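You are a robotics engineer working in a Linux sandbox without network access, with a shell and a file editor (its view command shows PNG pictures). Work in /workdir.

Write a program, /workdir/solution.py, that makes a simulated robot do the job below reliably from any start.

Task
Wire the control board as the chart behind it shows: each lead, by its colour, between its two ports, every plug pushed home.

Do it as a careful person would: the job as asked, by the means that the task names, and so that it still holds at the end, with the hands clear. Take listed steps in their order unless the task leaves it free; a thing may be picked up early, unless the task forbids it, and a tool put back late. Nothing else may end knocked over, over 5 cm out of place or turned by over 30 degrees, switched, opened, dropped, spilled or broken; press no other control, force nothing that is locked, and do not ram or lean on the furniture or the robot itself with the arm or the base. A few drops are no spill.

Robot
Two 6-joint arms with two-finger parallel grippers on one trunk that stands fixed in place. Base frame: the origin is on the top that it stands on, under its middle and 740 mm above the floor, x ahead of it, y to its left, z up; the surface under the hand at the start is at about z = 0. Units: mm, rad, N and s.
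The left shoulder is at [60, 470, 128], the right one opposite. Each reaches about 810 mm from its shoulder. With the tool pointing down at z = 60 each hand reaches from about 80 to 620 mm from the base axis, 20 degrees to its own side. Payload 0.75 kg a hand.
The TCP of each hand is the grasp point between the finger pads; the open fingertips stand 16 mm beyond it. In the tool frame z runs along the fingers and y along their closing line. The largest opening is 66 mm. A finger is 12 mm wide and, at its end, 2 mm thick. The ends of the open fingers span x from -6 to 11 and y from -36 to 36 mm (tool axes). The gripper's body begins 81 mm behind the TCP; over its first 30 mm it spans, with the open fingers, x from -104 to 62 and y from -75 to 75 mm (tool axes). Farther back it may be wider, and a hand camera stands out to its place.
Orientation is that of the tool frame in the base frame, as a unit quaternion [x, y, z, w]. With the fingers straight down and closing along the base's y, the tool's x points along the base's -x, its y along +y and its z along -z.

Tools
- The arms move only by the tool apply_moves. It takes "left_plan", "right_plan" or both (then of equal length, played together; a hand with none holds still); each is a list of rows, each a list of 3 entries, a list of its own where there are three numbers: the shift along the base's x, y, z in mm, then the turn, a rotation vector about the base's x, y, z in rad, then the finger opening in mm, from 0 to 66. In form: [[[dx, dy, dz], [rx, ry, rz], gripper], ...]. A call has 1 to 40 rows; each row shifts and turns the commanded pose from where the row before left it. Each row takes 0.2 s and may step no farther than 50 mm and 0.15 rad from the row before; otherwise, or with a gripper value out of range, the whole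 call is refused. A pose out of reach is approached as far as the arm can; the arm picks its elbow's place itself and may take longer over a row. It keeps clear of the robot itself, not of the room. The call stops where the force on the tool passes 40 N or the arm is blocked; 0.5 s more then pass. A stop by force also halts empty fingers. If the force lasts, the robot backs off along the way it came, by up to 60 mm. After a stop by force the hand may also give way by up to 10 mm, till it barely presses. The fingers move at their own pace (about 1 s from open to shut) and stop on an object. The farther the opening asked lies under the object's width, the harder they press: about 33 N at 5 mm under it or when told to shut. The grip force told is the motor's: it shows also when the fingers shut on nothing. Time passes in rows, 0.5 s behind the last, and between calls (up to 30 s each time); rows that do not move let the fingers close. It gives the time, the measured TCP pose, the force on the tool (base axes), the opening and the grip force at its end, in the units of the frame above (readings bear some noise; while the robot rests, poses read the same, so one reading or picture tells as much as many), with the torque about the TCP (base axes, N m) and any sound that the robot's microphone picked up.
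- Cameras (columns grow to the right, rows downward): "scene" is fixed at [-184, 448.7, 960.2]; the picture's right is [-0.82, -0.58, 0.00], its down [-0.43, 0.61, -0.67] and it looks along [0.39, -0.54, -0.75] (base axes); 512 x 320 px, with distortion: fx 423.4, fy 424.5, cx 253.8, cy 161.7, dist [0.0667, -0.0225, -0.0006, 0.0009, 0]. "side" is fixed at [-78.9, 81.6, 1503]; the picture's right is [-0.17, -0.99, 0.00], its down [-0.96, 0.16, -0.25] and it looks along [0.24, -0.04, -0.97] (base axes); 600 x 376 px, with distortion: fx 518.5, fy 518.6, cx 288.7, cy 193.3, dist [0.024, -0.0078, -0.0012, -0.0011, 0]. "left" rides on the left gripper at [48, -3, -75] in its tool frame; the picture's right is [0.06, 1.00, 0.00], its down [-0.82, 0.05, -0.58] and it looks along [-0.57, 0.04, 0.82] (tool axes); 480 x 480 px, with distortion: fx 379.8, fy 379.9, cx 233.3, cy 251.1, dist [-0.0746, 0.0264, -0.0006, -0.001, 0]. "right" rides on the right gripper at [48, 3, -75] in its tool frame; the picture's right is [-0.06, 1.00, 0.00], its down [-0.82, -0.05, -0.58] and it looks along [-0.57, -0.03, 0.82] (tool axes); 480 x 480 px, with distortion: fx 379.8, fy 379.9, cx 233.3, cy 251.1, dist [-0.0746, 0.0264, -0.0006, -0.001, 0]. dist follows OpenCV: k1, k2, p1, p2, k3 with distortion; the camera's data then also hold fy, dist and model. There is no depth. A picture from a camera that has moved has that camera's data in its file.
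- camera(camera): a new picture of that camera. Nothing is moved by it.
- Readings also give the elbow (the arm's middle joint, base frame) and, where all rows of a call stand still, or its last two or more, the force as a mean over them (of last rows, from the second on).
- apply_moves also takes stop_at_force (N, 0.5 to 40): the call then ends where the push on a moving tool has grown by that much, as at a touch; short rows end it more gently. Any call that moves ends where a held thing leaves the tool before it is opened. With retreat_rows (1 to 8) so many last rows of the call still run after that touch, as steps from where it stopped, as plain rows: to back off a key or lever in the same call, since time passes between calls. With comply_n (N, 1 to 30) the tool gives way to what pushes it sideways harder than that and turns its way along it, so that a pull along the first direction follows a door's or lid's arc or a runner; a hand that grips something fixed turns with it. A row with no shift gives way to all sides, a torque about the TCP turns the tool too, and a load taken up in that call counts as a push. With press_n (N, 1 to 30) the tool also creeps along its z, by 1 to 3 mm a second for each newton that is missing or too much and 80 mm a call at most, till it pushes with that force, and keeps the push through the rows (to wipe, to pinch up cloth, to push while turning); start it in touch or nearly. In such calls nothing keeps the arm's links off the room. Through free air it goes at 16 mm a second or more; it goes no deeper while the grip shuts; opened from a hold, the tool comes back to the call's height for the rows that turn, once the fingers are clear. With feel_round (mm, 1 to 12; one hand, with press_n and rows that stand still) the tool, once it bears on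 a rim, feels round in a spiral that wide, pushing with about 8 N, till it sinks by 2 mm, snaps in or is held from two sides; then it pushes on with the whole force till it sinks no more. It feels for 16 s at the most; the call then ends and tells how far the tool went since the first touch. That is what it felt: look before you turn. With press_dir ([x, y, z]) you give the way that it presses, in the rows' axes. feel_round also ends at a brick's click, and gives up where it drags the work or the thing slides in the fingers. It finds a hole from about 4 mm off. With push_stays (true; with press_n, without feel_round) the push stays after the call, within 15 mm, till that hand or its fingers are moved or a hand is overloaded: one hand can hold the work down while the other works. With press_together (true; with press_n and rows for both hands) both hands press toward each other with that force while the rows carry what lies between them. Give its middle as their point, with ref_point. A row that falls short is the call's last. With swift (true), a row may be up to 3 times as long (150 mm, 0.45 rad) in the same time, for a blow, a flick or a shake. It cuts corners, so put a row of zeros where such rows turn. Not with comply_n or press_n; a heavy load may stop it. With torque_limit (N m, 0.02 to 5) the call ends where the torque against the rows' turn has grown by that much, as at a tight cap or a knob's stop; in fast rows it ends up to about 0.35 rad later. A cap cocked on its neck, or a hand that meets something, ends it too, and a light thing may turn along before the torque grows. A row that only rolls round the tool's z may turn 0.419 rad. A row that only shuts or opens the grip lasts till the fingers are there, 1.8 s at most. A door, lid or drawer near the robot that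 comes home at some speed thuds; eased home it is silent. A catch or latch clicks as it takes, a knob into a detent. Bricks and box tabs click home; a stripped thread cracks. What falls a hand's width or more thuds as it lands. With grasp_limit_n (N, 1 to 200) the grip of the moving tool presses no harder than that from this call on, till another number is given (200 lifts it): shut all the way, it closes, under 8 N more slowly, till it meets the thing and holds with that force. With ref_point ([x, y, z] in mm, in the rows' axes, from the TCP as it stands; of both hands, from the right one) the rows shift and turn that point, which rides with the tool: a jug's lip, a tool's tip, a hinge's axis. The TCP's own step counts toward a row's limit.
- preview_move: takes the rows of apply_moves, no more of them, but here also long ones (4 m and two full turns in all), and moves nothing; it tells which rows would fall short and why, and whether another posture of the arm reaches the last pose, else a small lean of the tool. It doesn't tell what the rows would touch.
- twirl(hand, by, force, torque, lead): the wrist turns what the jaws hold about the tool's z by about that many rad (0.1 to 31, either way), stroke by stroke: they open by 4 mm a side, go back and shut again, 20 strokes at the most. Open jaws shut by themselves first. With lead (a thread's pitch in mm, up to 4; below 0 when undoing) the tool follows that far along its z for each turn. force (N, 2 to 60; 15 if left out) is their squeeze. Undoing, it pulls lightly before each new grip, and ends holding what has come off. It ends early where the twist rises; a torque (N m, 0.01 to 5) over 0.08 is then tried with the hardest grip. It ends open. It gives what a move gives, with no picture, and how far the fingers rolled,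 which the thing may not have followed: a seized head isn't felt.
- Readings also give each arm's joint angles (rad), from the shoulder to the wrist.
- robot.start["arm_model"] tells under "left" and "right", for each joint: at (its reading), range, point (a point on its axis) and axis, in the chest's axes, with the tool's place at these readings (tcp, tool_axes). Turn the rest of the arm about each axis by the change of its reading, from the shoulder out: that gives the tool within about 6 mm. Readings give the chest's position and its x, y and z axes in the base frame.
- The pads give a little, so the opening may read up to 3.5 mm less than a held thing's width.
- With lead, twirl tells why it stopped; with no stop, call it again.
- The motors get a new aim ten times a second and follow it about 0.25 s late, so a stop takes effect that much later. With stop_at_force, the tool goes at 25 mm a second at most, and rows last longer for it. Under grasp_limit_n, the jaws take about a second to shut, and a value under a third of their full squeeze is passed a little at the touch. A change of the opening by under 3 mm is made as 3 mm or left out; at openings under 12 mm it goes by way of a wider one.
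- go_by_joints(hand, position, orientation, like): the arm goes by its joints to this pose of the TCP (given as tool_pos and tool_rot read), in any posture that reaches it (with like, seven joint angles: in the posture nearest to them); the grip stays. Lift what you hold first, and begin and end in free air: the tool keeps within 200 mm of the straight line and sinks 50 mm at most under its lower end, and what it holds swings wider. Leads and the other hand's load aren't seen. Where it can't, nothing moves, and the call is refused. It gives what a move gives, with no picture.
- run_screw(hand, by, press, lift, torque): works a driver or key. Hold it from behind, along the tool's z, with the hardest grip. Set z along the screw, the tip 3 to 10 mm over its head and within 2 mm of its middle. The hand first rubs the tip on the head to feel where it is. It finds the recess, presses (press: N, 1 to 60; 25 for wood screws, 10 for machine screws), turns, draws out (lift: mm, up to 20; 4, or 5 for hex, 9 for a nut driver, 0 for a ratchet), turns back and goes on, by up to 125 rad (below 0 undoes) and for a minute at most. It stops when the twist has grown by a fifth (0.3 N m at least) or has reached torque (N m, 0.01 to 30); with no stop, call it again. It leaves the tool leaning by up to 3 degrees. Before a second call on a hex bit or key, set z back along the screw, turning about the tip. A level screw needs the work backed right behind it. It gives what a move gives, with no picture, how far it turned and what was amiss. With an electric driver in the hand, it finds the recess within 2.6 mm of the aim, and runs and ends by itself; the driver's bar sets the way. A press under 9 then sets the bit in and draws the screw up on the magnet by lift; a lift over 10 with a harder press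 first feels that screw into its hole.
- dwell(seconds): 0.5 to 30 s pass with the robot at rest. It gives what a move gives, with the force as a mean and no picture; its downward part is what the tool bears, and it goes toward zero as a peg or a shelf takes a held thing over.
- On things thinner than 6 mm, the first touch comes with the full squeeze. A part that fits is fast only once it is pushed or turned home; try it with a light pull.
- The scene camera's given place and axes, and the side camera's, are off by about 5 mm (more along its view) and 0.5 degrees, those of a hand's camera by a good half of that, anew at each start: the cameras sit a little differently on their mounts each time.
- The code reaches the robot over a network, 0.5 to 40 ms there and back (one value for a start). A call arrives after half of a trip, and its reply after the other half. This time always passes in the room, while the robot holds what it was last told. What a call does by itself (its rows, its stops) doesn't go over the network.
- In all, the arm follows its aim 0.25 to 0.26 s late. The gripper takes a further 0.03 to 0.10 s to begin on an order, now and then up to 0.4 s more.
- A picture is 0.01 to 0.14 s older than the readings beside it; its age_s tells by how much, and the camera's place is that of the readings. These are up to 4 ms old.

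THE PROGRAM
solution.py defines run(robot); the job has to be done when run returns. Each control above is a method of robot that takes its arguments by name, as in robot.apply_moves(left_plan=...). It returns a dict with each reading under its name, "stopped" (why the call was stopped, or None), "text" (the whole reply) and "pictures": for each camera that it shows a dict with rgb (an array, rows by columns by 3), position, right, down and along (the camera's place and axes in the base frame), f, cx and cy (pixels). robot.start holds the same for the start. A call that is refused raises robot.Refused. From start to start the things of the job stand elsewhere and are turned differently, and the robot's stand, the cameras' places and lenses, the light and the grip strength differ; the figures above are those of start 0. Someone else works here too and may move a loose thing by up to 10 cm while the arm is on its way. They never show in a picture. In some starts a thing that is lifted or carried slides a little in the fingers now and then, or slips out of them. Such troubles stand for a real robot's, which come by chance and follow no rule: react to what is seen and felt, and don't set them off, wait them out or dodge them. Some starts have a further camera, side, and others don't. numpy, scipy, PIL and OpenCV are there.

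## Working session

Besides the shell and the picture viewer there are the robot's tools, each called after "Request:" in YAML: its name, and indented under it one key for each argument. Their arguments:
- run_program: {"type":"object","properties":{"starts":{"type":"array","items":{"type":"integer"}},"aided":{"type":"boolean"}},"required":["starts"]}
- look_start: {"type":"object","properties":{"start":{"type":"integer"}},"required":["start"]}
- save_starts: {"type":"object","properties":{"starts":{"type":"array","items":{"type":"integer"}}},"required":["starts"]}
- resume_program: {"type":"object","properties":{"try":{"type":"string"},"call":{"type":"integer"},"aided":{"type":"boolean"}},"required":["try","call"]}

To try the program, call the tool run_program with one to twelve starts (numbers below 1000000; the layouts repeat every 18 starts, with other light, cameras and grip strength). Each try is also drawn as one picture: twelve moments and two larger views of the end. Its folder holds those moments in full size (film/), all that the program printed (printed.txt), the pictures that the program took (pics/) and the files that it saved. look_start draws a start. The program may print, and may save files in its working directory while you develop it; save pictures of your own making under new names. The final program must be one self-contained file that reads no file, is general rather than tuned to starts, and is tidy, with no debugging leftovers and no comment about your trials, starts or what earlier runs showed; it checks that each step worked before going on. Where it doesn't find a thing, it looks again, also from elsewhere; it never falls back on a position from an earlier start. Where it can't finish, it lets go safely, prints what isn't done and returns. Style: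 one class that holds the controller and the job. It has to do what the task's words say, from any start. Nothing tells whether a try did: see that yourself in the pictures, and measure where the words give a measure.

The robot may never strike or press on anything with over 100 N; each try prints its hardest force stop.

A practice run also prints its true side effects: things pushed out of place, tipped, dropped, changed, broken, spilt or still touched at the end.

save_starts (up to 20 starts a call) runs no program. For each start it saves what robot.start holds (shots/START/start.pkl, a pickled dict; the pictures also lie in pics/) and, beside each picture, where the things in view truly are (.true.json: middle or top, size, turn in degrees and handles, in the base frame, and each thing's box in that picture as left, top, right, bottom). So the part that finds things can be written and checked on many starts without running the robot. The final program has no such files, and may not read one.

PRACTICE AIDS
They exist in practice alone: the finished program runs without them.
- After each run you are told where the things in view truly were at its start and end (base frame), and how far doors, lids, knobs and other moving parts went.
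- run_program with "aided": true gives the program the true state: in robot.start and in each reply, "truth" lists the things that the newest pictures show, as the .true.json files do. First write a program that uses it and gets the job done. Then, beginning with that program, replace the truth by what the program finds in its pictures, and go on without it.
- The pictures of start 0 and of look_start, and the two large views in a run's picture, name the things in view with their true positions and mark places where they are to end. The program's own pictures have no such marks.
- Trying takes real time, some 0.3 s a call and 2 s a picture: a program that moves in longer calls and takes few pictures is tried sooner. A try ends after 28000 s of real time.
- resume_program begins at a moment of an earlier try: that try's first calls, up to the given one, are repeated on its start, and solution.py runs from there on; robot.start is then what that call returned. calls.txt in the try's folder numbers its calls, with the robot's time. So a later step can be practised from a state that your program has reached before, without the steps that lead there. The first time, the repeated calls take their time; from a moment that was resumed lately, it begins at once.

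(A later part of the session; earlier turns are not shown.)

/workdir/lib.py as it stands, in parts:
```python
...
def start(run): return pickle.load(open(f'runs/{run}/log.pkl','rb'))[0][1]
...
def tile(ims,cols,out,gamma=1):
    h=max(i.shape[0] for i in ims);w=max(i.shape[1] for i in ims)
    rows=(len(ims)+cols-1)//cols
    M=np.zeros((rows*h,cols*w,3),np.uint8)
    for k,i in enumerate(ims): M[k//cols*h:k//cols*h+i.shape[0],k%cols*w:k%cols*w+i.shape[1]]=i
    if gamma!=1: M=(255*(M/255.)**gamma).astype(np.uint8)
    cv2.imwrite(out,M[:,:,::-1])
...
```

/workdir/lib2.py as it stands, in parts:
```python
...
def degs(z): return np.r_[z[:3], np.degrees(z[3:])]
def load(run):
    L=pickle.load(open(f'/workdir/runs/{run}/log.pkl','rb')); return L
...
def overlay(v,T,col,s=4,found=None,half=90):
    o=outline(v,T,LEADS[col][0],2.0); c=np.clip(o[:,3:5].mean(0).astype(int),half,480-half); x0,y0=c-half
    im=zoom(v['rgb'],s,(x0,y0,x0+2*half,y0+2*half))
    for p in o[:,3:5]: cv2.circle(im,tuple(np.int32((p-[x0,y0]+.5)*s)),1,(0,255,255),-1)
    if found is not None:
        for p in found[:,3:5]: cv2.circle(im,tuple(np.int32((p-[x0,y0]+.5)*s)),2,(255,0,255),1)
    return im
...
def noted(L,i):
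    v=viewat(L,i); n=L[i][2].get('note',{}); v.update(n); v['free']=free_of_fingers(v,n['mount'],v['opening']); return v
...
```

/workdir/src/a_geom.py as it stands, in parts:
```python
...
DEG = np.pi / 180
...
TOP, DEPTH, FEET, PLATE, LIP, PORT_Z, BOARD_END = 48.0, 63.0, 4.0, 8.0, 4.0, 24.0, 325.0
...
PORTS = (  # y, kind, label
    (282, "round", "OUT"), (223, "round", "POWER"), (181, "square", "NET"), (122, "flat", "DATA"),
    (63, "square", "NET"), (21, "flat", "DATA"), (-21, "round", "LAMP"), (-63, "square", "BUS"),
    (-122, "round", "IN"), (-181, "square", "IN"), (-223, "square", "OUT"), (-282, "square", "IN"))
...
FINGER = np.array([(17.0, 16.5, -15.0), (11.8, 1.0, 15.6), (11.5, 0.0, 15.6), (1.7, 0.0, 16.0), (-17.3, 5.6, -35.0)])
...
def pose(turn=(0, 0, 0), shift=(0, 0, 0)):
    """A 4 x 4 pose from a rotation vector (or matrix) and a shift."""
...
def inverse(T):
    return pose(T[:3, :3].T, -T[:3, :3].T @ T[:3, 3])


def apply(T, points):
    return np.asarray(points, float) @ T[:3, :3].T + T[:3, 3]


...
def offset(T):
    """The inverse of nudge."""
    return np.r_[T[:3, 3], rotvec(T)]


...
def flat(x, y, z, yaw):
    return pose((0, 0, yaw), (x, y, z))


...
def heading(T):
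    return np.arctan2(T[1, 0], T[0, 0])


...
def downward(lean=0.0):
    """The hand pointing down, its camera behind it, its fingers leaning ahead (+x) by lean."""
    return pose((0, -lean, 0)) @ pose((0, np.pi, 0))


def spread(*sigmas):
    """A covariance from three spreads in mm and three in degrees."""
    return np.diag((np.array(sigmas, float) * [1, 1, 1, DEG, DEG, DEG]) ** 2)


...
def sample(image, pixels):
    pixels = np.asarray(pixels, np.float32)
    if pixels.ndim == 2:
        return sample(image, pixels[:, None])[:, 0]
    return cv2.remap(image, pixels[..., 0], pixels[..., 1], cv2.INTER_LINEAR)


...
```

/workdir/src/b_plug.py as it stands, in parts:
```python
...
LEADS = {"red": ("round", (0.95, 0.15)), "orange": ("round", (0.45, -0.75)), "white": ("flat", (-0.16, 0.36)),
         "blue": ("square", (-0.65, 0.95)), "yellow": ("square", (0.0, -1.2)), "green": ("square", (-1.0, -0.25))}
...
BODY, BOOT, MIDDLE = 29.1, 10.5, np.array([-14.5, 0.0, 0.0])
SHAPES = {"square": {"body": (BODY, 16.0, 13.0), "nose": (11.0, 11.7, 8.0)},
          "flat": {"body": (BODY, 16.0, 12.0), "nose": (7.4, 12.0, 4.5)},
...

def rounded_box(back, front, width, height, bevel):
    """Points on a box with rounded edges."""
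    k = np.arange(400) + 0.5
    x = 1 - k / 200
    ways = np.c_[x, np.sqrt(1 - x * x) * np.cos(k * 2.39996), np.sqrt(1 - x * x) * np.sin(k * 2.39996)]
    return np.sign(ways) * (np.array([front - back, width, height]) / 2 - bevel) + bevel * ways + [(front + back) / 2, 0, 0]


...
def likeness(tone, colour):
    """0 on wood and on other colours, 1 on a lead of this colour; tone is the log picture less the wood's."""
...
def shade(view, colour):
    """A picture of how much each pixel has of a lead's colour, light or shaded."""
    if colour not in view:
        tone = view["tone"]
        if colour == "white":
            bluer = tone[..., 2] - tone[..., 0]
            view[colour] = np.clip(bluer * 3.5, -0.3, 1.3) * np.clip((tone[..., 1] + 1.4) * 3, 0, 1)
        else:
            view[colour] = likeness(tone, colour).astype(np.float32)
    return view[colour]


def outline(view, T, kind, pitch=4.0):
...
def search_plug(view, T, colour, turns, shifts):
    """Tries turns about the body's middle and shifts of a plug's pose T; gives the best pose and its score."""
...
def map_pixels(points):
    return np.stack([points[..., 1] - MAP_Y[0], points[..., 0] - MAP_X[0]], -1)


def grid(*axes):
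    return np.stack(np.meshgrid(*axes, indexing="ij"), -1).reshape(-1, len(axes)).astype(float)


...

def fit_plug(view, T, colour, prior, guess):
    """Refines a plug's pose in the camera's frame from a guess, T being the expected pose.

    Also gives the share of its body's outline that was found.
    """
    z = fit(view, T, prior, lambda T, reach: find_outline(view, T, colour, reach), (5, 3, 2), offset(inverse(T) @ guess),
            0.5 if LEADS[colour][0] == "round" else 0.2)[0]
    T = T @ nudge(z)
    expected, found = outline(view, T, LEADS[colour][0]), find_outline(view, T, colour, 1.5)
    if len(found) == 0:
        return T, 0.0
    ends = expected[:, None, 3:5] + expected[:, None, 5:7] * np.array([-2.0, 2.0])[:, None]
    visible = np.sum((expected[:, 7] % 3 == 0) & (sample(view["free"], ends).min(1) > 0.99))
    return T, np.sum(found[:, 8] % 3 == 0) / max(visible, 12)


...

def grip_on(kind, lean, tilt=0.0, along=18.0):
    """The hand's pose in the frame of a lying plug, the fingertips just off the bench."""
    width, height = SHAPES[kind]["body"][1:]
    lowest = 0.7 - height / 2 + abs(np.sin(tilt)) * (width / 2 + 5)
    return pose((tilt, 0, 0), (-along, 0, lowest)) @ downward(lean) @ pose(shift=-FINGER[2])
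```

View /workdir/v/b.png

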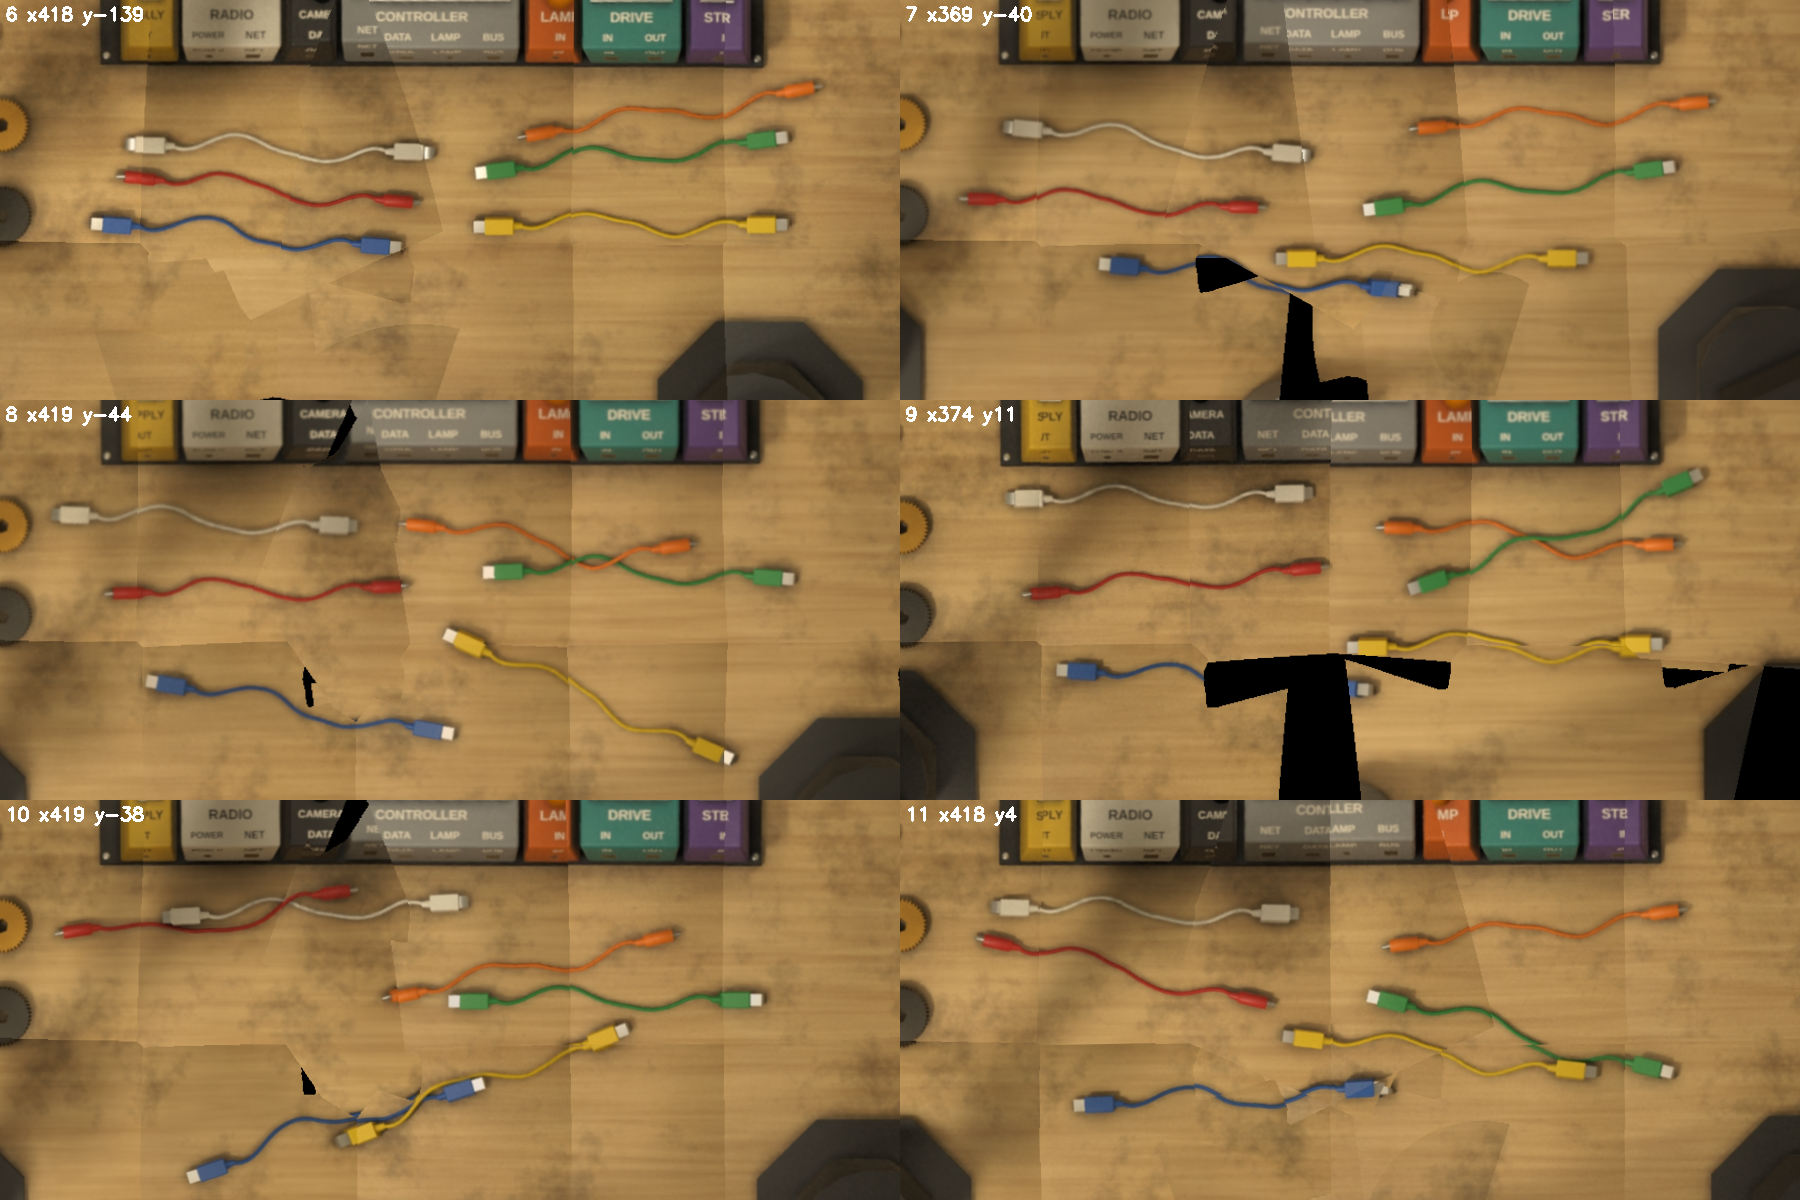

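View /workdir/v/a.png

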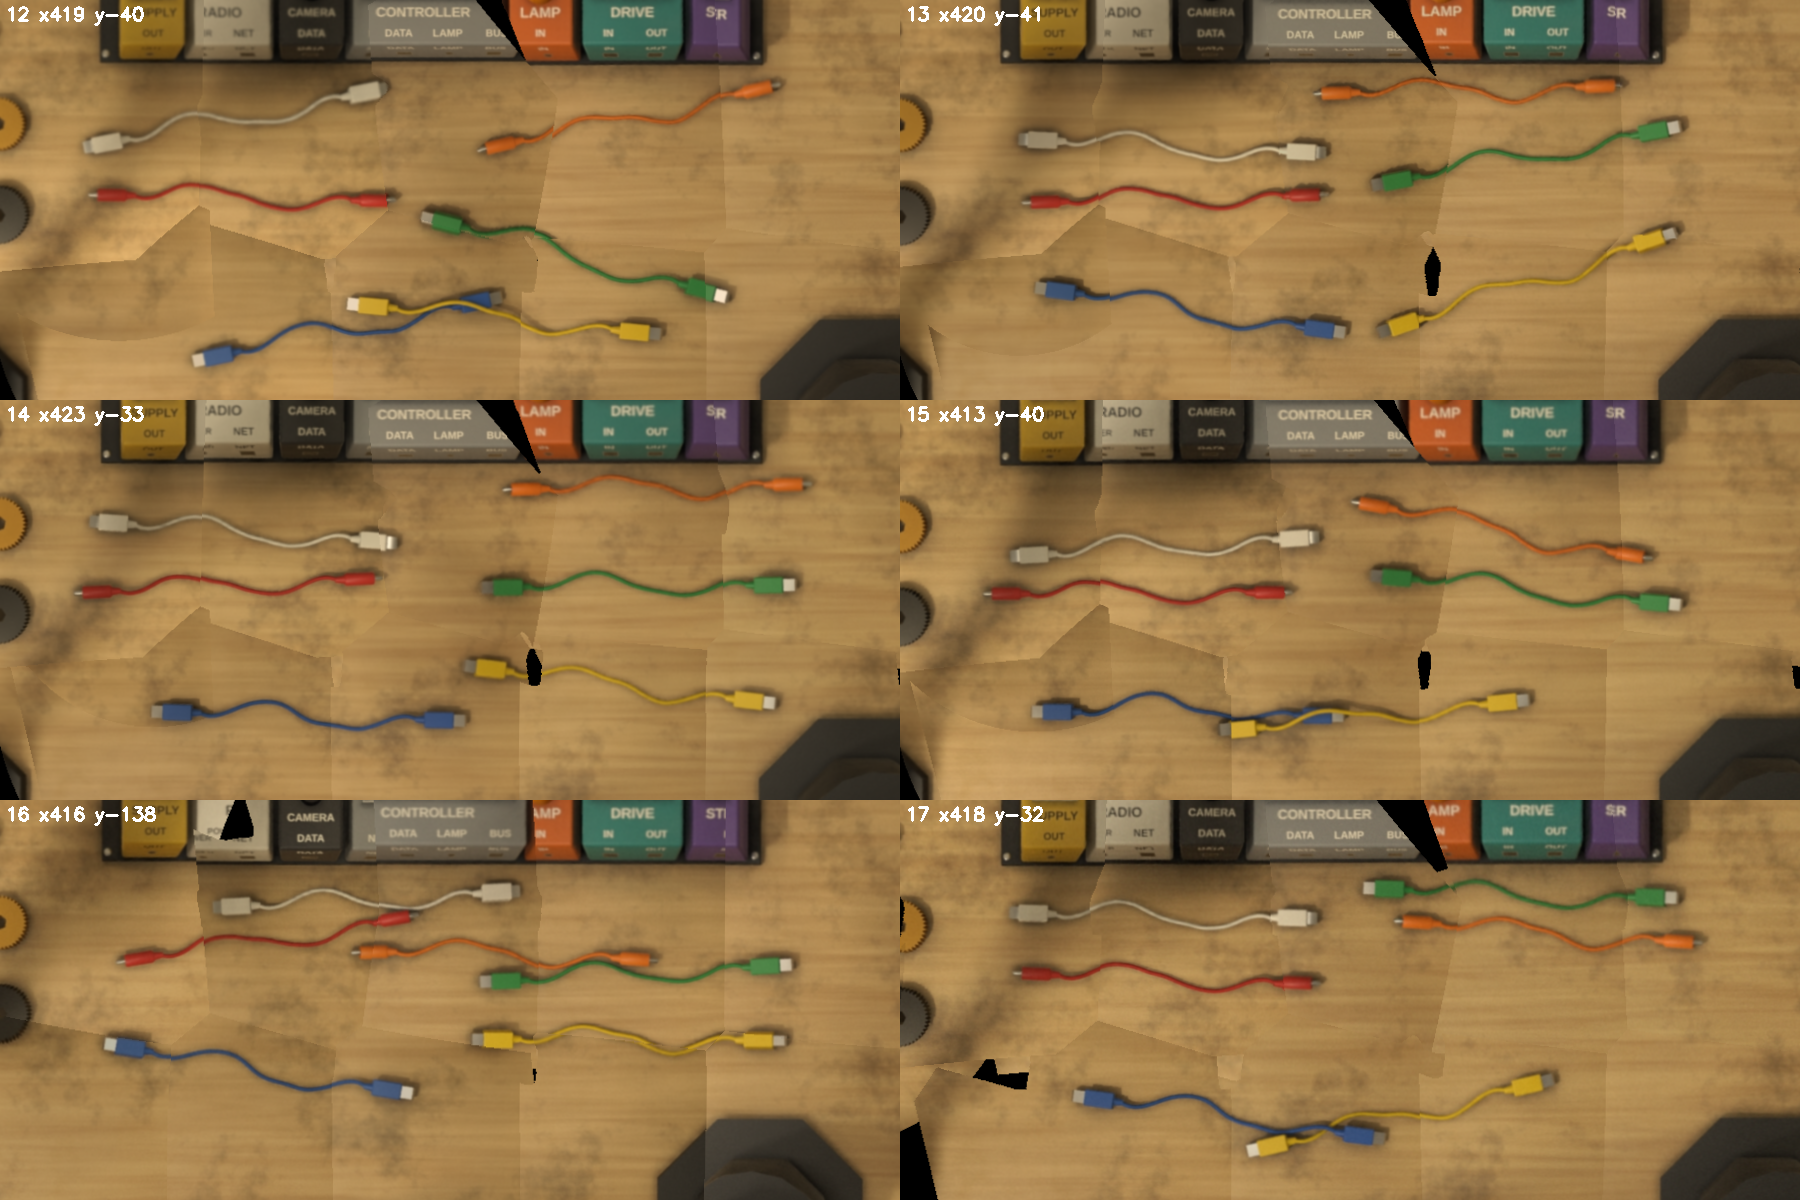

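```bash
cd /workdir && ls runs/012_start0 runs/012_start0/film runs/009_start13 | head -60; cat src/e7.py | head -70
```

```text
runs/009_start13:
calls.txt
film
film.png
log.pkl
map.pkl
out.txt
pics
printed.txt
solution.py

runs/012_start0:
calls.txt
film
film.png
log.pkl
out.txt
pics
printed.txt
solution.py

runs/012_start0/film:
00_0s.png
01_21s.png
02_41s.png
03_71s.png
04_89s.png
05_106s.png
06_124s.png
07_150s.png
08_178s.png
09_221s.png
10_261s.png
11_302s.png
K=np.array([170,150,400,50,150,20.])
def job(tap):
    w=Wiring(tap); D=[]
    for h in HANDS: w.park(h)
    first=w.find_board(); cal=set()
    second=[('orange',(6,8)),('yellow',(7,9)),('red',(0,1))][int(abs(tap.start['left_tool_pos'][0])*10)%2]
    for col,ports in (('white',(3,5)),second):
        kind=LEADS[col][0]; G=grip_on(kind,15*DEG,along=17); nose=SHAPES[kind]['nose'][0]
        tap.truth=T0=T0 if 'T0' in dir() else tap.start['truth']
        c=sorted([tplug(col,np.array(t['centre']))[0] for t in T0 if t['name']==col+' plug'],key=lambda X:-X[1,3]); opts=[]
        for P,port in zip(c,ports):
            opts+=[(w.reaches(h,w.socket(port)@G)[0],h,P,port) for h in HANDS if all(w.reaches(h,T) is not None for T in (P@G,raised(P@G,60),w.socket(port)@G,w.socket(port,55,45)@G))]
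        for _,h,P,port in sorted(opts,key=lambda o:o[0])[:2]:
            if h not in cal: say('calib',h,w.calibrate(h)); cal.add(h)
            say('PLUG',col,port,h,P[:2,3],w.reaches(h,w.socket(port)@G)); H=w.pick(h,col,P,G)
            if H is not None: break
            w.set_grip(h,40)
        else: continue
        tip=lambda: degs(offset(inverse(w.socket(port))@w.hand_pose(h)@H@pose(shift=(nose,0,0))))
        def rec(tag): D.append(dict(tag=tag,col=col,h=h,i=len(tap.log)-1,aim=w.aim[h].copy(),q=w.q[h].copy(),tip=tip(),F=np.r_[w.reply.get(h+'_mean force',w.reply[h+'_force']),w.reply[h+'_torque']],t=w.reply['t'],heard=w.reply.get('heard')))
        def jac():
            T,J=forward(w.arm[h],w.q[h]); r=T[:3,:3]@(H@pose(shift=(nose,0,0)))[:3,3]; return J[:3]+np.cross(J[3:].T,r).T
        def look():
            nonlocal H
            v=w.snap(h); n=w.register(v); X=w.see_held(v,col,H); H=H if X is None else X; T,t=tplug(col,w.socket(port)[:3,3]); say(' look',n,tip(),degs(offset(inverse(w.socket(port))@T@pose(shift=(nose,0,0))))[:3],t)
        def at(out,n): 
            for k in range(n):
                w.go(h,w.socket(port,nose+out)@inverse(H),pace=10)
                if np.abs(tip()[1:3]).max()<.7 and abs(tip()[0]+out)<1.2: break
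        if not w.travel(h,w.socket(port,nose+45,8)@inverse(H),height=55): say('no way'); continue
        look(); at(14,2); look()
        for k in range(6):
            at(1.8,3); rec('before'); a=tip()
            W=np.array([1,0,0,0,1,0.]) if k%2 else np.ones(6)
            if k%2: w.follow(h,[w.q[h]+np.linalg.pinv(jac()*W)@(np.array([-a[0]+3.5,-a[1],0])*s) for s in (.33,.66,1)])
            else: w.go(h,w.socket(port,nose-3.5)@inverse(H),pace=2)
            rec('peck'); say(' PECK',k%2,a[:3],tip()[:3],w.reply[h+'_force'])
            w.go(h,w.socket(port,nose+3)@inverse(H),pace=10)
        for k in range(5):
            at(8,1); look(); at(1.5,2); a=tip(); t0=w.reply['t']; J=jac()/1000; d=J@(J[0]/K); d[2]=0; d/=np.linalg.norm(d); d=np.array([1.,0,0])+d*(k%2); d/=np.linalg.norm(d)
            w.send(h,[w.aim[h]]*2,press_n=(4,4,2,2,4)[k],press_dir=d.tolist(),feel_round=2.5); w.aim[h],w.slack[h]=w.q[h].copy(),np.zeros(6)
            rec('feel'); say(' FEEL',k,a[:3],tip(),'%.1f'%(w.reply['t']-t0),w.reply.get(h+'_mean force'))
            if k>=3 and tip()[0]>1.5: break
            w.go(h,w.socket(port,nose+4)@inverse(H),pace=10)
        if tip()[0]>1.5:
            base=w.aim[h].copy(); J=jac(); ahead=w.joints_for(h,w.socket(port)@inverse(H),w.q[h])-w.q[h]
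            for F in (5,10,15,20,25,30):
                w.send(h,[base+ahead*min(F/10,1)+J[0]/1000*F/K]*3); rec('push'); say(' PUSH',F,tip(),D[-1]['F'])
                if w.reply['stopped'] or w.reply.get('heard'): break
            if not w.reply['stopped']:
                base=w.q[h].copy(); w.send(h,[base]*3); rec('rest'); look()
                for F in ((8,0,0),(16,0,0),(8,6,0),(8,-6,0),(8,0,4),(8,0,-4),(0,0,0)):
                    if w.send(h,[base+J.T@F/1000/K]*3): rec('probe'); say(' PROBE',F,tip(),D[-1]['F'])
                    else: break
                look()
        w.set_grip(h,26); w.go(h,raised(w.hand_pose(h),45),rest=1); v=w.snap(h); w.register(v); note(col=col,stage='end',port=port,eye2=v['eye'])
        _pickle.dump((D,w.arm),open('D.pkl','wb'))
def run(robot):
    tap=Tap(robot)
    try: job(tap)
    finally: tap.save()
```

```bash
cd /workdir && python - <<'E'
from lib import *
import glob
ims=[]
for r in ('012_start0','012_start13','012_start14','012_start2','009_start13','009_start16'):
    f=sorted(glob.glob(f'runs/{r}/film/*.png'))[-1]; im=cv2.imread(f)[:,:,::-1].copy(); print(im.shape); ims.append(im)
tile(ims,2,'v/a.png')
E
```

```text
(400, 640, 3)
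(400, 640, 3)
(400, 640, 3)
(400, 640, 3)
(400, 640, 3)
(400, 640, 3)
```

View /workdir/v/a.png

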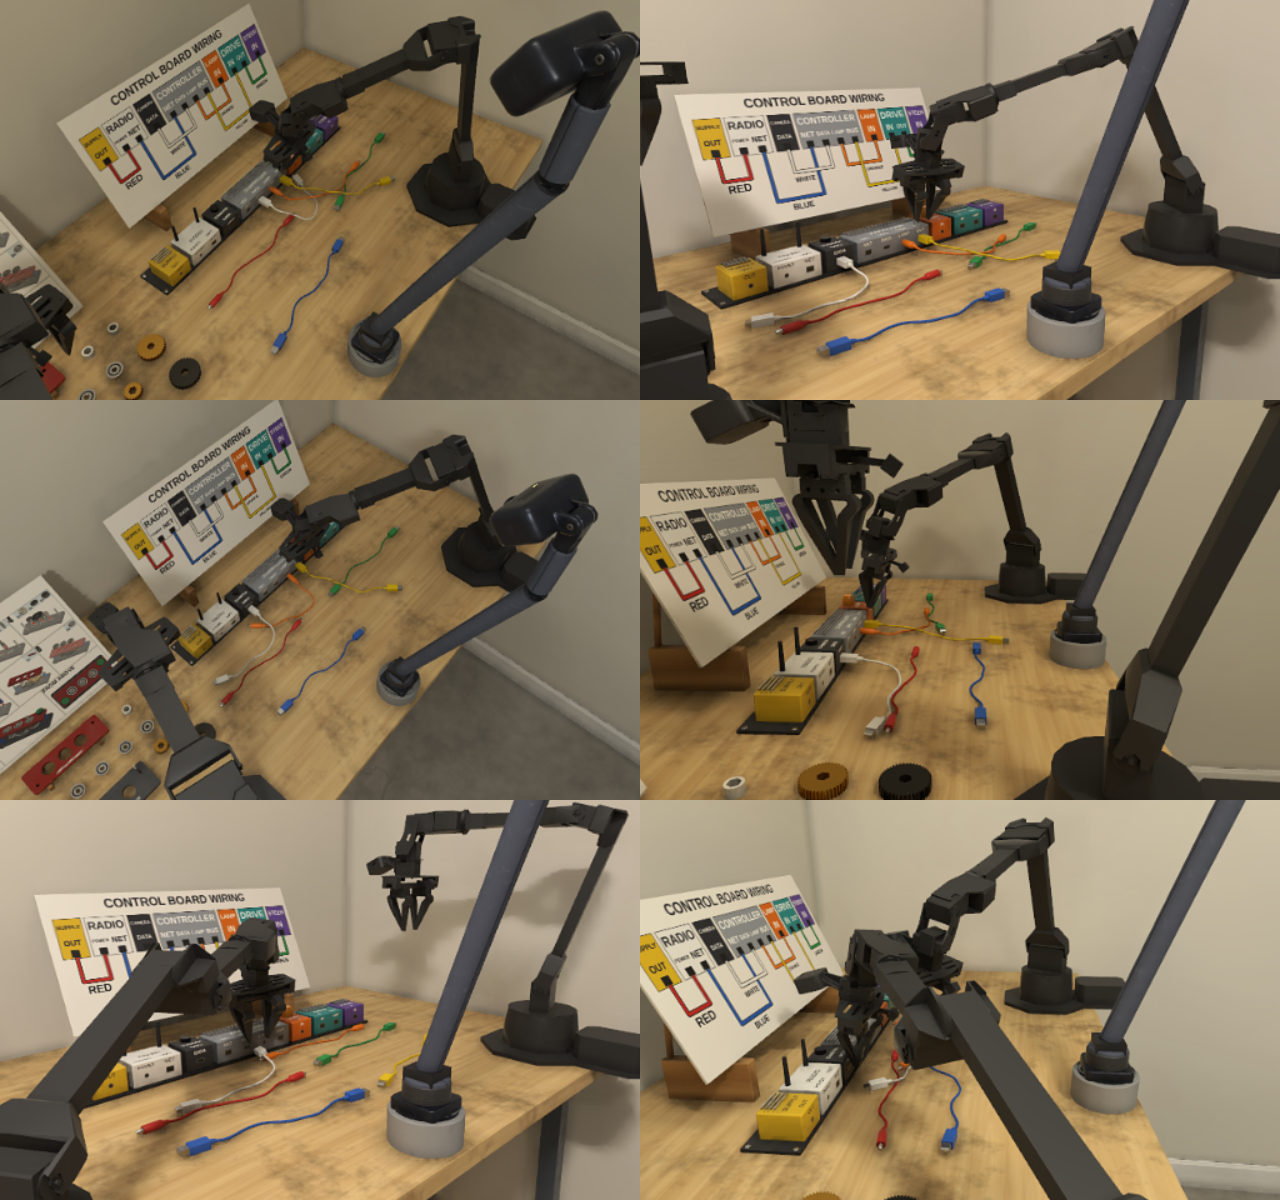

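```bash
cd /workdir && for s in 0 13 14 17 2 7; do echo "== $s"; awk '/PLUG/{print $2,$3,$4,$5} /push/{a=a" "$3":"$4$5} /RESULT/{ if ($4==5 || $3=="white") print "  ",$4,a, "|", $5,$6,$7,$8,$9, $NF; a=""}' runs/012_start$s/out.txt | sed 's/\[//g' | cut -c1-200; done; grep -h "RESULT white" runs/012_start*/out.txt | head -40
```

```text
== 0
PLUG white 5 right
PLUG white 5 right
   0  0:0.1 4:1.3 8:2.5 | -1.2 1.2 0.6]  2.5 False
   1  0:-0.1-0.4 4:1.50.1 8:3.20.3 | -1.9 -0.7 -0.2]  3.2 False
   2  0:-0.60.1 4:1.4 8:3. | -2.5 -1.8 -0.7]  3. False
   3  0:0.11.3 4:1.30.8 8:3.70.4 | -0.8 0.3 0.7]  3.7 False
   4  0:-0.51.2 4:1.61.3 8:3.40.2 | -0.9 0.9 0.7]  3.4 False
   5  0:-0.21. 4:0.30.8 8:3.40.4 12:5.80.1 16:6.30.4 | -2.5 -1.2 -0. ]  False
PLUG orange 6 right
   5  0:-0.40.4 4:1.60.8 8:3. 12:5.80.9 16:8.90.9 | -3. 0.3 0.1]  8.9 True
PLUG yellow 7 right
   5  0:0.5 4:2.2 8:5.2 12:6.6 16:8.1 20:12.2-0.7 | -0.8 0.6 0.4] 12.2 -0.7 True
== 13
PLUG white 3 left
   0  0:-0.6-1.3 4:-0.6-1.3 8:2.3 | -1.3 -0.1 -1. ]  False
   1  0:-0.5-1.4 4:1. 8:2.8 | -1.9 0.2 0.3]  2.8 False
   2  0:-0.3-0.9 4:0. 8:2.5 | -2.2 0.3 0. ]  False
   3  0:-0.6-1.3 4:1.20. 8:2.7 | -1.3 -1.2 1.9]  2.7 False
   4  0:-1.0.3 4:1.0.3 8:1.9 | -2. -0.1 1.1]  1.9 False
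   5  0:-1.1-0.1 4:0. 8:1.40.1 12:3.2 16:7.90.9 | -2.9 0.1 -0.3]  7.9 True
PLUG orange 6 right
   5  0:0.30.9 4:1.9 8:5. 12:6.4 16:10.20.3 | -1.3 -0.1 0.2] 10.2 0.3 True
PLUG yellow 7 right
   5  0:0.3 4:2.6 8:6. 12:7.9 16:12.3-0.4 | -2.8 -0.3 -0.4] 12.3 -0.4 True
== 14
PLUG white 3 left
   0  0:-0.7-0.8 4:0.7 8:2.1 | -1.8 0.9 0.2]  2.1 False
   1  0:-1.2-1. 4:-0.2-0.3 8:1.50. | -1.7 -0.1 0.5]  1.5 False
   2  0:-0.6-1.2 4:-1.3-1.1 8:0.1 | -2.1 -0.6 -0.1]  0.1 False
   3  0:-0.7-0.5 4:0.5 8:2.8 | -1.6 -0.2 0.8]  2.8 False
   4  0:-0.3-0.1 4:1.4 8:2.5 | -1.1 0.9 0.2]  2.5 False
   5  0:-0.4-1.1 4:0.9 8:2.7 12:4.2 16:7.8 | -1.3 0.1 0.2]  7.8 True
PLUG orange 6 right
PLUG orange 6 right
   5  0:0.20.4 4:4. 8:6.4 12:6.7 16:7.2 20:9. 24:10.40.6 28:16.11. | -2.4 0. -0.3] 16.1 1. False
PLUG yellow 7 right
   5  0:0.20.5 4:1.9 8:5.8 12:7.2 16:8.4 20:12.90.3 | -2. -0.3 -0.4] 12.9 0.3 True
== 17
PLUG white 3 left
   0  0:-1.40.6 4:-1.3-0.1 8:-0.80.9 | -1.8 -0.1 0.4] -0.8 0.9 False
   1  0:-1.2-2.5 4:-1.8-2.1 8:-1.4-2.6 | -1.5 -1.7 0.3] -1.4 -2.6 False
   2  0:-0.6-0.8 4:-0.3-0.7 8:3.20.1 | -2.2 0.1 -0.8]  3.2 False
   3  0:-0.6-1.3 4:-0.3-1. 8:-0.3-0.8 | -1.9 0.8 -0.3] -0.3 -0.8 False
   4  0:-1.81.2 4:-1.91.4 8:-1.21. | -1.9 2.2 -2.2] -1.2 1. False
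   5  0:-1.6-0.7 4:-0.9-0.2 8:-0.3-0.5 12:1.3 16:1.30.1 20:3.80.4 24:5.50.3 | -2.3 -0.7 -0.1]  5.9 False
PLUG orange 6 right
   5  0:0.51.4 4:2.41.4 8:5.1.2 12:9.4 | -1.6 -0.5 -0.5]  9.4 True
PLUG yellow 7 right
   5  0:0.7 4:3.3 8:5.7 12:6.9 16:12.3-0.7 | -2. 1.1 0.2] 12.3 -0.7 True
== 2
PLUG white 3 left
   0  0:-1.3-0. 4:-1.1-0.2 8:-0.7-0.2 | -1.6 -0.1 -0.3] -0.7 -0.2 False
   1  0:-0.5-0.6 4:0.2 8:2.4 | -2.4 1.7 -0.9]  2.4 False
   2  0:-1.6-1.5 4:-1.7-2.2 8:-1.5-2.5 | -2.7 -0.2 -0.8] -1.5 -2.5 False
   3  0:-1.1-0.8 4:0.4 8:0.8 | -2. 0.4 -0.1]  0.8 False
   4  0:-1.1-1.5 4:-0.9-1.8 8:-0.6-0.7 | -2.5 0.1 -0.8] -0.6 -0.7 False
   5  0:-2.1-0.9 4:0.5 8:2. 12:3.2 16:7.6 | -3. 0.7 -0.7]  7.6 True
PLUG orange 6 right
   5  0:-0.40.2 4:1.5 8:4.1 12:5.1 16:8.7 | -2.5 -0.9 0.5]  8.7 True
PLUG yellow 7 right
   5  0:0.4 4:2.5 8:6. 12:7.9 16:12.30.5 | -1. 0.1 -0.9] 12.3 0.5 True
== 7
PLUG white 3 left
   0  0:-1.-1.4 4:0.6 8:2.3 | -1.8 -0.4 -0.9]  2.3 False
   1  0:-1.50.4 4:0.3 8:2.6 | -1.9 0.3 -0.2]  2.6 False
   2  0:-0.4-0.4 4:0.5 8:2.3 | -1.4 0.3 -0.2]  2.3 False
   3  0:-1.4-1.1 4:-0.5-0.4 8:0.6 | -2.7 -2.1 0.4]  0.6 False
   4  0:-1.1-1. 4:1.1 8:2.8 | -2.2 -1.3 -0.3]  2.8 False
   5  0:-0.7-0.5 4:0.9 8:2.7 12:4.4 16:7.5 | -1.1 -0. 0.3]  7.5 True
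PLUG orange 6 right
   5  0:-0.2-1. 4:1.2 8:3.6 12:5. 16:9.2 | -1.8 -0.3 0.3]  9.2 True
PLUG yellow 7 right
   5  0:0.30.7 4:1.7 8:3.7 12:6.7 16:7.9 20:13.-0.7 | -1.7 1.8 0.3] 13. -0.7 True
[51]  RESULT white 0 [-1.2  1.2  0.6] [ 2.5  0.2 -0.5  0.2 -0.6 -0.8] False
[64]  RESULT white 1 [-1.9 -0.7 -0.2] [ 3.2  0.3  0.1  0.1 -0.7 -1.1] False
[77]  RESULT white 2 [-2.5 -1.8 -0.7] [ 3.  -0.  -0.2  0.3 -0.4 -1.1] False
[90]  RESULT white 3 [-0.8  0.3  0.7] [ 3.7  0.4  0.4  0.2  0.1 -1.5] False
[103]  RESULT white 4 [-0.9  0.9  0.7] [ 3.4  0.2  0.6  0.5 -0.3 -1.1] False
[119]  RESULT white 5 [-2.5 -1.2 -0. ] [ 6.7 -0.1  0.9 -0.2 -0.5 -0.4] False
[48]  RESULT white 0 [-1.3 -0.1 -1. ] [ 2.3 -0.2  0.2 -0.3 -0.2  1.5] False
[61]  RESULT white 1 [-1.9  0.2  0.3] [ 2.8 -0.8  0.8 -0.2 -0.1  1.5] False
[74]  RESULT white 2 [-2.2  0.3  0. ] [ 2.5 -0.3  0.  -0.3 -0.4  1.1] False
[87]  RESULT white 3 [-1.3 -1.2  1.9] [ 2.7 -0.9  1.5 -0.4 -0.2  1. ] False
[100]  RESULT white 4 [-2.  -0.1  1.1] [ 1.9 -0.2  0.5 -0.7 -0.3  1.4] False
[115]  RESULT white 5 [-2.9  0.1 -0.3] [ 7.9  0.9  0.6 -0.1 -1.   0.8] True
[48]  RESULT white 0 [-1.8  0.9  0.2] [ 2.1  0.1 -0.2 -0.  -0.6  1.2] False
[61]  RESULT white 1 [-1.7 -0.1  0.5] [ 1.5  0.   0.1 -0.5 -0.2  1.1] False
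[74]  RESULT white 2 [-2.1 -0.6 -0.1] [ 0.1 -0.8  0.8 -0.7 -0.1  1.4] False
[87]  RESULT white 3 [-1.6 -0.2  0.8] [ 2.8 -0.4 -0.2 -0.1 -0.6  1. ] False
[100]  RESULT white 4 [-1.1  0.9  0.2] [ 2.5  0.4 -0.2  0.3 -0.7  0.9] False
[115]  RESULT white 5 [-1.3  0.1  0.2] [ 7.8 -0.1  0.4 -0.7 -0.6  1.3] True
[48]  RESULT white 0 [-1.8 -0.1  0.4] [-0.8  0.9  0.7 -0.8  0.2  1.1] False
[61]  RESULT white 1 [-1.5 -1.7  0.3] [-1.4 -2.6 -0.3 -1.1  0.1  0.8] False
[74]  RESULT white 2 [-2.2  0.1 -0.8] [ 3.2  0.1  0.1 -0.1 -0.4  1.4] False
[87]  RESULT white 3 [-1.9  0.8 -0.3] [-0.3 -0.8  0.3 -0.1  0.3  0.9] False
[100]  RESULT white 4 [-1.9  2.2 -2.2] [-1.2  1.   0.7 -0.3 -0.4  1.1] False
[118]  RESULT white 5 [-2.3 -0.7 -0.1] [ 5.9 -0.5  6.   0.1 -0.9  1. ] False
[47]  RESULT white 0 [-1.6 -0.1 -0.3] [-0.7 -0.2 -0.1 -0.4 -0.4  0.6] False
[60]  RESULT white 1 [-2.4  1.7 -0.9] [ 2.4  0.  -0.   0.  -0.4  1.3] False
[73]  RESULT white 2 [-2.7 -0.2 -0.8] [-1.5 -2.5  0.  -0.4  0.2  0.8] False
[86]  RESULT white 3 [-2.   0.4 -0.1] [ 0.8 -0.3  0.2 -0.8 -0.1  1. ] False
[99]  RESULT white 4 [-2.5  0.1 -0.8] [-0.6 -0.7  0.3  0.2 -0.3  0.9] False
[114]  RESULT white 5 [-3.   0.7 -0.7] [ 7.6 -0.6  0.5 -0.4 -1.1  0.8] True
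[46]  RESULT white 0 [-1.8 -0.4 -0.9] [ 2.3 -0.5  0.2  0.5 -0.4  0.9] False
[59]  RESULT white 1 [-1.9  0.3 -0.2] [ 2.6 -0.6  0.9 -0.6 -0.2  0.8] False
[72]  RESULT white 2 [-1.4  0.3 -0.2] [ 2.3 -0.7  0.5  0.2 -0.5  0.6] False
[85]  RESULT white 3 [-2.7 -2.1  0.4] [ 0.6 -0.3  1.8 -1.3 -0.2  1.4] False
[98]  RESULT white 4 [-2.2 -1.3 -0.3] [ 2.8 -0.5  0.7 -0.8 -0.1  1.9] False
[113]  RESULT white 5 [-1.1 -0.   0.3] [ 7.5  0.  -0.  -0.3 -0.4  1.2] True
```

```bash
cd /workdir && cp -r src src_012 && python - <<'E'
import re
p='src/b_plug.py'; s=open(p).read()
s=s.replace('''            view[colour] = likeness(tone, colour).astype(np.float32)
    return view[colour]''','''            view[colour] = likeness(tone, colour).astype(np.float32)
        if colour == "orange":
            view[colour] = np.maximum(view[colour], np.clip((tone[..., 0] - tone[..., 1] - 0.15) * 5, 0, 1))
    return view[colour]''')
s=s.replace('''def grid(*axes):''','''def read_map(image, points):
    return sample(image, map_pixels(np.atleast_2d(points)))


def grid(*axes):''')
s=s.replace('''def fit_plug(''','''def follow_cable(like, plug):
    """Poses along the cable behind a lying plug, one to each STEP, all heading toward the plug."""
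    point, way, lost, poses = apply(plug, (-BODY, 0, 0)), heading(plug), 0, []
    turns = np.linspace(-0.5, 0.5, 11)
    while len(poses) < CABLE / STEP - 2 and lost < 9:
        back = -np.c_[np.cos(way + turns), np.sin(way + turns), 0 * turns]
        ahead = sample(like, map_pixels(point + back[:, None] * np.array([3, 5, 8, 12, 17])[:, None]))
        best = np.argmax(ahead.mean(1) - 0.2 * np.abs(turns))
        point, way = point + STEP * back[best], way + turns[best]
        lost = 0 if read_map(like, point)[0] > 0.3 else lost + 1
        poses.append(flat(*point[:2], THICK / 2, way))
    return poses[:len(poses) - lost]


def bent(plug, bend, length):
    """Where the cable behind a plug is after so much length, if it lies in an even arc; heading away from the plug."""
    angle = bend * length / CABLE
    chord = length * np.sinc(angle / 2 / np.pi)
    end = apply(plug, (-BODY - chord * np.cos(angle / 2), -chord * np.sin(angle / 2), 0))
    return flat(*end[:2], THICK / 2, heading(plug) + np.pi + angle)


def glide(start, place, turn):
    """Level poses from start to a place, turning by so much on the way."""
    return [flat(*(start[:3, 3] + (place - start[:3, 3]) * share), heading(start) + turn * share)
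            for share in (0.25, 0.5, 0.75, 1)]


def bearing(start, end):
    return np.arctan2(end[1] - start[1], end[0] - start[0])


def fit_plug(''')
s=s.replace('''SHAPES = {"square"''','''CABLE, THICK, STEP = 222.0, 5.0, 4.0
SHAPES = {"square"''')
s=s[:s.index('def grip_on(')]+'''def grip_on(size, along, lean=LEAN, tilt=0.0):
    """The hand's pose in the frame of a lying thing of this width and height, the fingertips just off the bench."""
    lowest = 0.7 - size[1] / 2 + abs(np.sin(tilt)) * (size[0] / 2 + 5)
    return pose((tilt, 0, 0), (-along, 0, lowest)) @ downward(lean) @ pose(shift=-FINGER[2])


def girth(colour):
    return SHAPES[LEADS[colour][0]]["body"][1:]


def nose_length(colour):
    return SHAPES[LEADS[colour][0]]["nose"][0]
'''
s=s.replace('''CABLE, THICK, STEP = 222.0, 5.0, 4.0
SHAPES''','''SHAPES''')
s=s.replace('''

def rounded_box(''','''# The cable's length and thickness, and the steps in which it is followed.
CABLE, THICK, STEP = 222.0, 5.0, 4.0
# The fingers' lean and their place behind a plug's front, the height at which it is carried, and
# how far the other plug then trails behind.
LEAN, ALONG, CARRY, TRAIL = 15 * DEG, 18.0, 58.0, 243.0


def rounded_box(''',1)
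open(p,'w').write(s)
E
sed -n 1,22p src/b_plug.py
python - <<'E'
import pickle
st=pickle.load(open('/workdir/shots/0/start.pkl','rb')); print(st.keys()); 
L=pickle.load(open('/workdir/runs/012_start13/log.pkl','rb'))
for e in L:
    if e[2].get('heard'): print(e[0],e[2]['heard'],e[2]['stopped'])
print(L[115][2]['text'] if L[115][0]!='camera' else L[114][2]['text'])
E
```

```text
# ---------------------------------------------------------------------------- leads and plugs

# Each lead's kind of plug, and its hue against the wood (logarithms of red and of blue over green).
LEADS = {"red": ("round", (0.95, 0.15)), "orange": ("round", (0.45, -0.75)), "white": ("flat", (-0.16, 0.36)),
         "blue": ("square", (-0.65, 0.95)), "yellow": ("square", (0.0, -1.2)), "green": ("square", (-1.0, -0.25))}
# A plug's frame lies in its body's front face, x toward the nose. Sizes are along, across, up.
BODY, BOOT, MIDDLE = 29.1, 10.5, np.array([-14.5, 0.0, 0.0])
SHAPES = {"square": {"body": (BODY, 16.0, 13.0), "nose": (11.0, 11.7, 8.0)},
          "flat": {"body": (BODY, 16.0, 12.0), "nose": (7.4, 12.0, 4.5)},
          "round": {"body": (BODY, 13.0, 13.0), "nose": (8.0, 5.5, 5.5)}}
# The cable's length and thickness, and the steps in which it is followed.
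CABLE, THICK, STEP = 222.0, 5.0, 4.0
# The fingers' lean and their place behind a plug's front, the height at which it is carried, and
# how far the other plug then trails behind.
LEAN, ALONG, CARRY, TRAIL = 15 * DEG, 18.0, 58.0, 243.0


def rounded_box(back, front, width, height, bevel):
    """Points on a box with rounded edges."""
    k = np.arange(400) + 0.5
dict_keys(['stopped', 'text', 't', 'left_tool_pos', 'left_tool_rot', 'left_force', 'left_torque', 'left_gripper_width', 'left_grip_force', 'left_joint angles', 'left_elbow', 'right_tool_pos', 'right_tool_rot', 'right_force', 'right_torque', 'right_gripper_width', 'right_grip_force', 'right_joint angles', 'right_elbow', 'chest position', 'chest axes', 'pictures', 'arm_model'])
apply_moves snap None
apply_moves snap None
apply_moves snap None
t: 122.5
left_tool_pos: [409.0, 83.5, 35.7]
left_tool_rot: [0.022, 0.989, 0.008, 0.147]
left_force: [-20.9, 6.0, -1.1]
left_torque: [-0.02, 0.16, -0.1]
left_gripper_width: 15.0
left_grip_force: 28.8
left_joint angles: [0.927, 0.567, 0.0, 1.424, -0.288, 0.998, 1.021]
left_elbow: [187.1, 301.0, 349.0]
right_tool_pos: [328.2, -404.6, 248.7]
right_tool_rot: [-0.004, 1.0, -0.003, 0.005]
right_force: [1.2, -0.4, -0.7]
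right_torque: [-0.04, 0.0, 0.02]
right_gripper_width: 66.0
right_grip_force: 0.1
right_joint angles: [0.246, -0.279, 0.0, 1.798, -0.009, 1.614, 0.234]
right_elbow: [36.0, -476.0, 432.9]
left joints allow a turn about the tool's z of: [4.014, -1.92]
chest position: [0.1, -0.1, 127.8]
chest axes: [[1.0, 0.0, 0.0], [0.0, 1.0, 0.0], [0.0, 0.0, 1.0]]
heard: snap
```

```bash
cd /workdir && cat > t_plugged.py <<'E'
from lib2 import *
import glob
def see(v,col,sock):
    exp=inverse(v['eye'])@sock
    guess,sc=search_plug(v,exp,col,grid([0],[0],[0]),grid(np.arange(-11,2.1,.7),[-1,0,1],[-1,0,1]))
    T,share=fit_plug(v,exp,col,spread(6,0.5,0.3,1,1.5,1.5),guess)
    return T,degs(offset(inverse(exp)@T)),share,sc
ims=[]
for run in sorted(glob.glob('runs/012*')+glob.glob('runs/009*')):
    L=load(run[5:])
    for i,e in enumerate(L):
        n=e[2].get('note',{})
        if n.get('stage')=='end':
            v=noted(L,i); v['eye']=n['eye2']; sock=n['board']@pose(shift=(0,PORTS[n['port']][0],PORT_Z))
            T,z,share,sc=see(v,n['col'],sock); sn=any(x[2].get('heard')=='snap' for x in L[i-9:i])
            print(run[5:],n['col'],n['port'],sn,z,round(share,2),round(sc,2))
            if '012' in run:
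                im=overlay(v,T,n['col'],2,None,75); cv2.putText(im,f"{run[9:]} {sn} {z[0]:.1f}",(3,14),0,.5,(255,255,0)); ims.append(im)
tile(ims,6,'v/a.png')
E
python t_plugged.py
```

```text
009_start12 white 5 False [-0.52  0.09  0.   -0.07 -0.12  0.45] 0.43 0.18
009_start12 orange 6 False [ 0.  0.  0. -0.  0.  0.] 0.0 0.0
009_start13 white 5 False [ 1.61  0.    0.    0.01 -0.01 -0.02] 0.0 0.01
009_start14 white 5 False [0. 0. 0. 0. 0. 0.] 0.0 0.0
009_start14 orange 8 False [-4.06 -0.13  0.    0.    0.04  0.11] 0.1 0.09
009_start15 white 5 False [ 0.09  0.12  0.03 -0.01  0.19 -0.33] 0.02 0.02
009_start15 orange 8 False [-5.5   0.   -0.01 -0.    0.18  0.07] 0.09 0.11
009_start16 white 3 False [-10.38  -0.34  -0.05   0.09   0.04   0.31] 0.14 0.06
009_start16 orange 8 False [-4.03 -0.04  0.02  0.01  0.08 -0.51] 0.14 0.18
009_start16 blue 4 False [0. 0. 0. 0. 0. 0.] 0.0 0.0
009_start17 white 5 False [-3.54  0.1  -0.05  0.26  0.57 -1.95] 0.95 0.54
009_start17 orange 8 False [-8.01  0.74 -0.06  0.01 -0.83 -2.49] 0.02 0.08
012_start0 white 5 False [-1.39  0.18  0.14 -0.03  0.55 -0.64] 0.85 0.44
012_start0 orange 6 True [ 0.63 -0.11 -0.09  0.22  0.71 -1.15] 0.98 0.61
012_start0 yellow 7 True [ 0.68 -0.56  0.05  0.39  0.44 -0.22] 1.0 0.56
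012_start13 white 3 True [ 0.17  0.03  0.22 -0.19  0.37  0.09] 1.0 0.6
012_start13 orange 6 True [ 0.61  0.14 -0.03  0.05  1.41 -1.51] 1.0 0.57
012_start13 yellow 7 True [ 0.21 -0.45 -0.01  0.73 -0.02 -0.71] 1.0 0.59
012_start14 white 3 True [ 0.1   0.06  0.19 -0.32  0.39  0.21] 1.0 0.6
012_start14 orange 6 False [-5.72  0.05 -0.03  0.07  0.74 -0.94] 1.0 0.6
012_start14 yellow 7 True [ 0.48 -0.27  0.09  0.68  0.63 -0.53] 1.0 0.59
012_start17 white 3 False [-6.35 -0.37 -0.06  0.08 -0.56  0.91] 1.0 0.61
012_start17 orange 6 True [ 0.69  0.11 -0.04  0.07  1.49 -2.24] 1.0 0.58
012_start17 yellow 7 True [-0.04 -0.24  0.2   0.84  0.96 -1.13] 1.0 0.58
012_start2 white 3 True [-0.06  0.16  0.23 -0.2   0.23  0.15] 1.0 0.61
012_start2 orange 6 True [ 0.14  0.05 -0.03 -0.05  0.37 -1.02] 1.0 0.58
012_start2 yellow 7 True [ 0.67 -0.32  0.04  0.53  0.16 -0.58] 1.0 0.6
012_start7 white 3 True [ 0.17  0.08  0.18 -0.07  0.98  0.05] 1.0 0.61
012_start7 orange 6 True [ 0.64  0.03 -0.06  0.21  1.79 -1.11] 1.0 0.55
012_start7 yellow 7 True [ 0.61 -0.37  0.02  0.66  0.44 -0.52] 1.0 0.57
```

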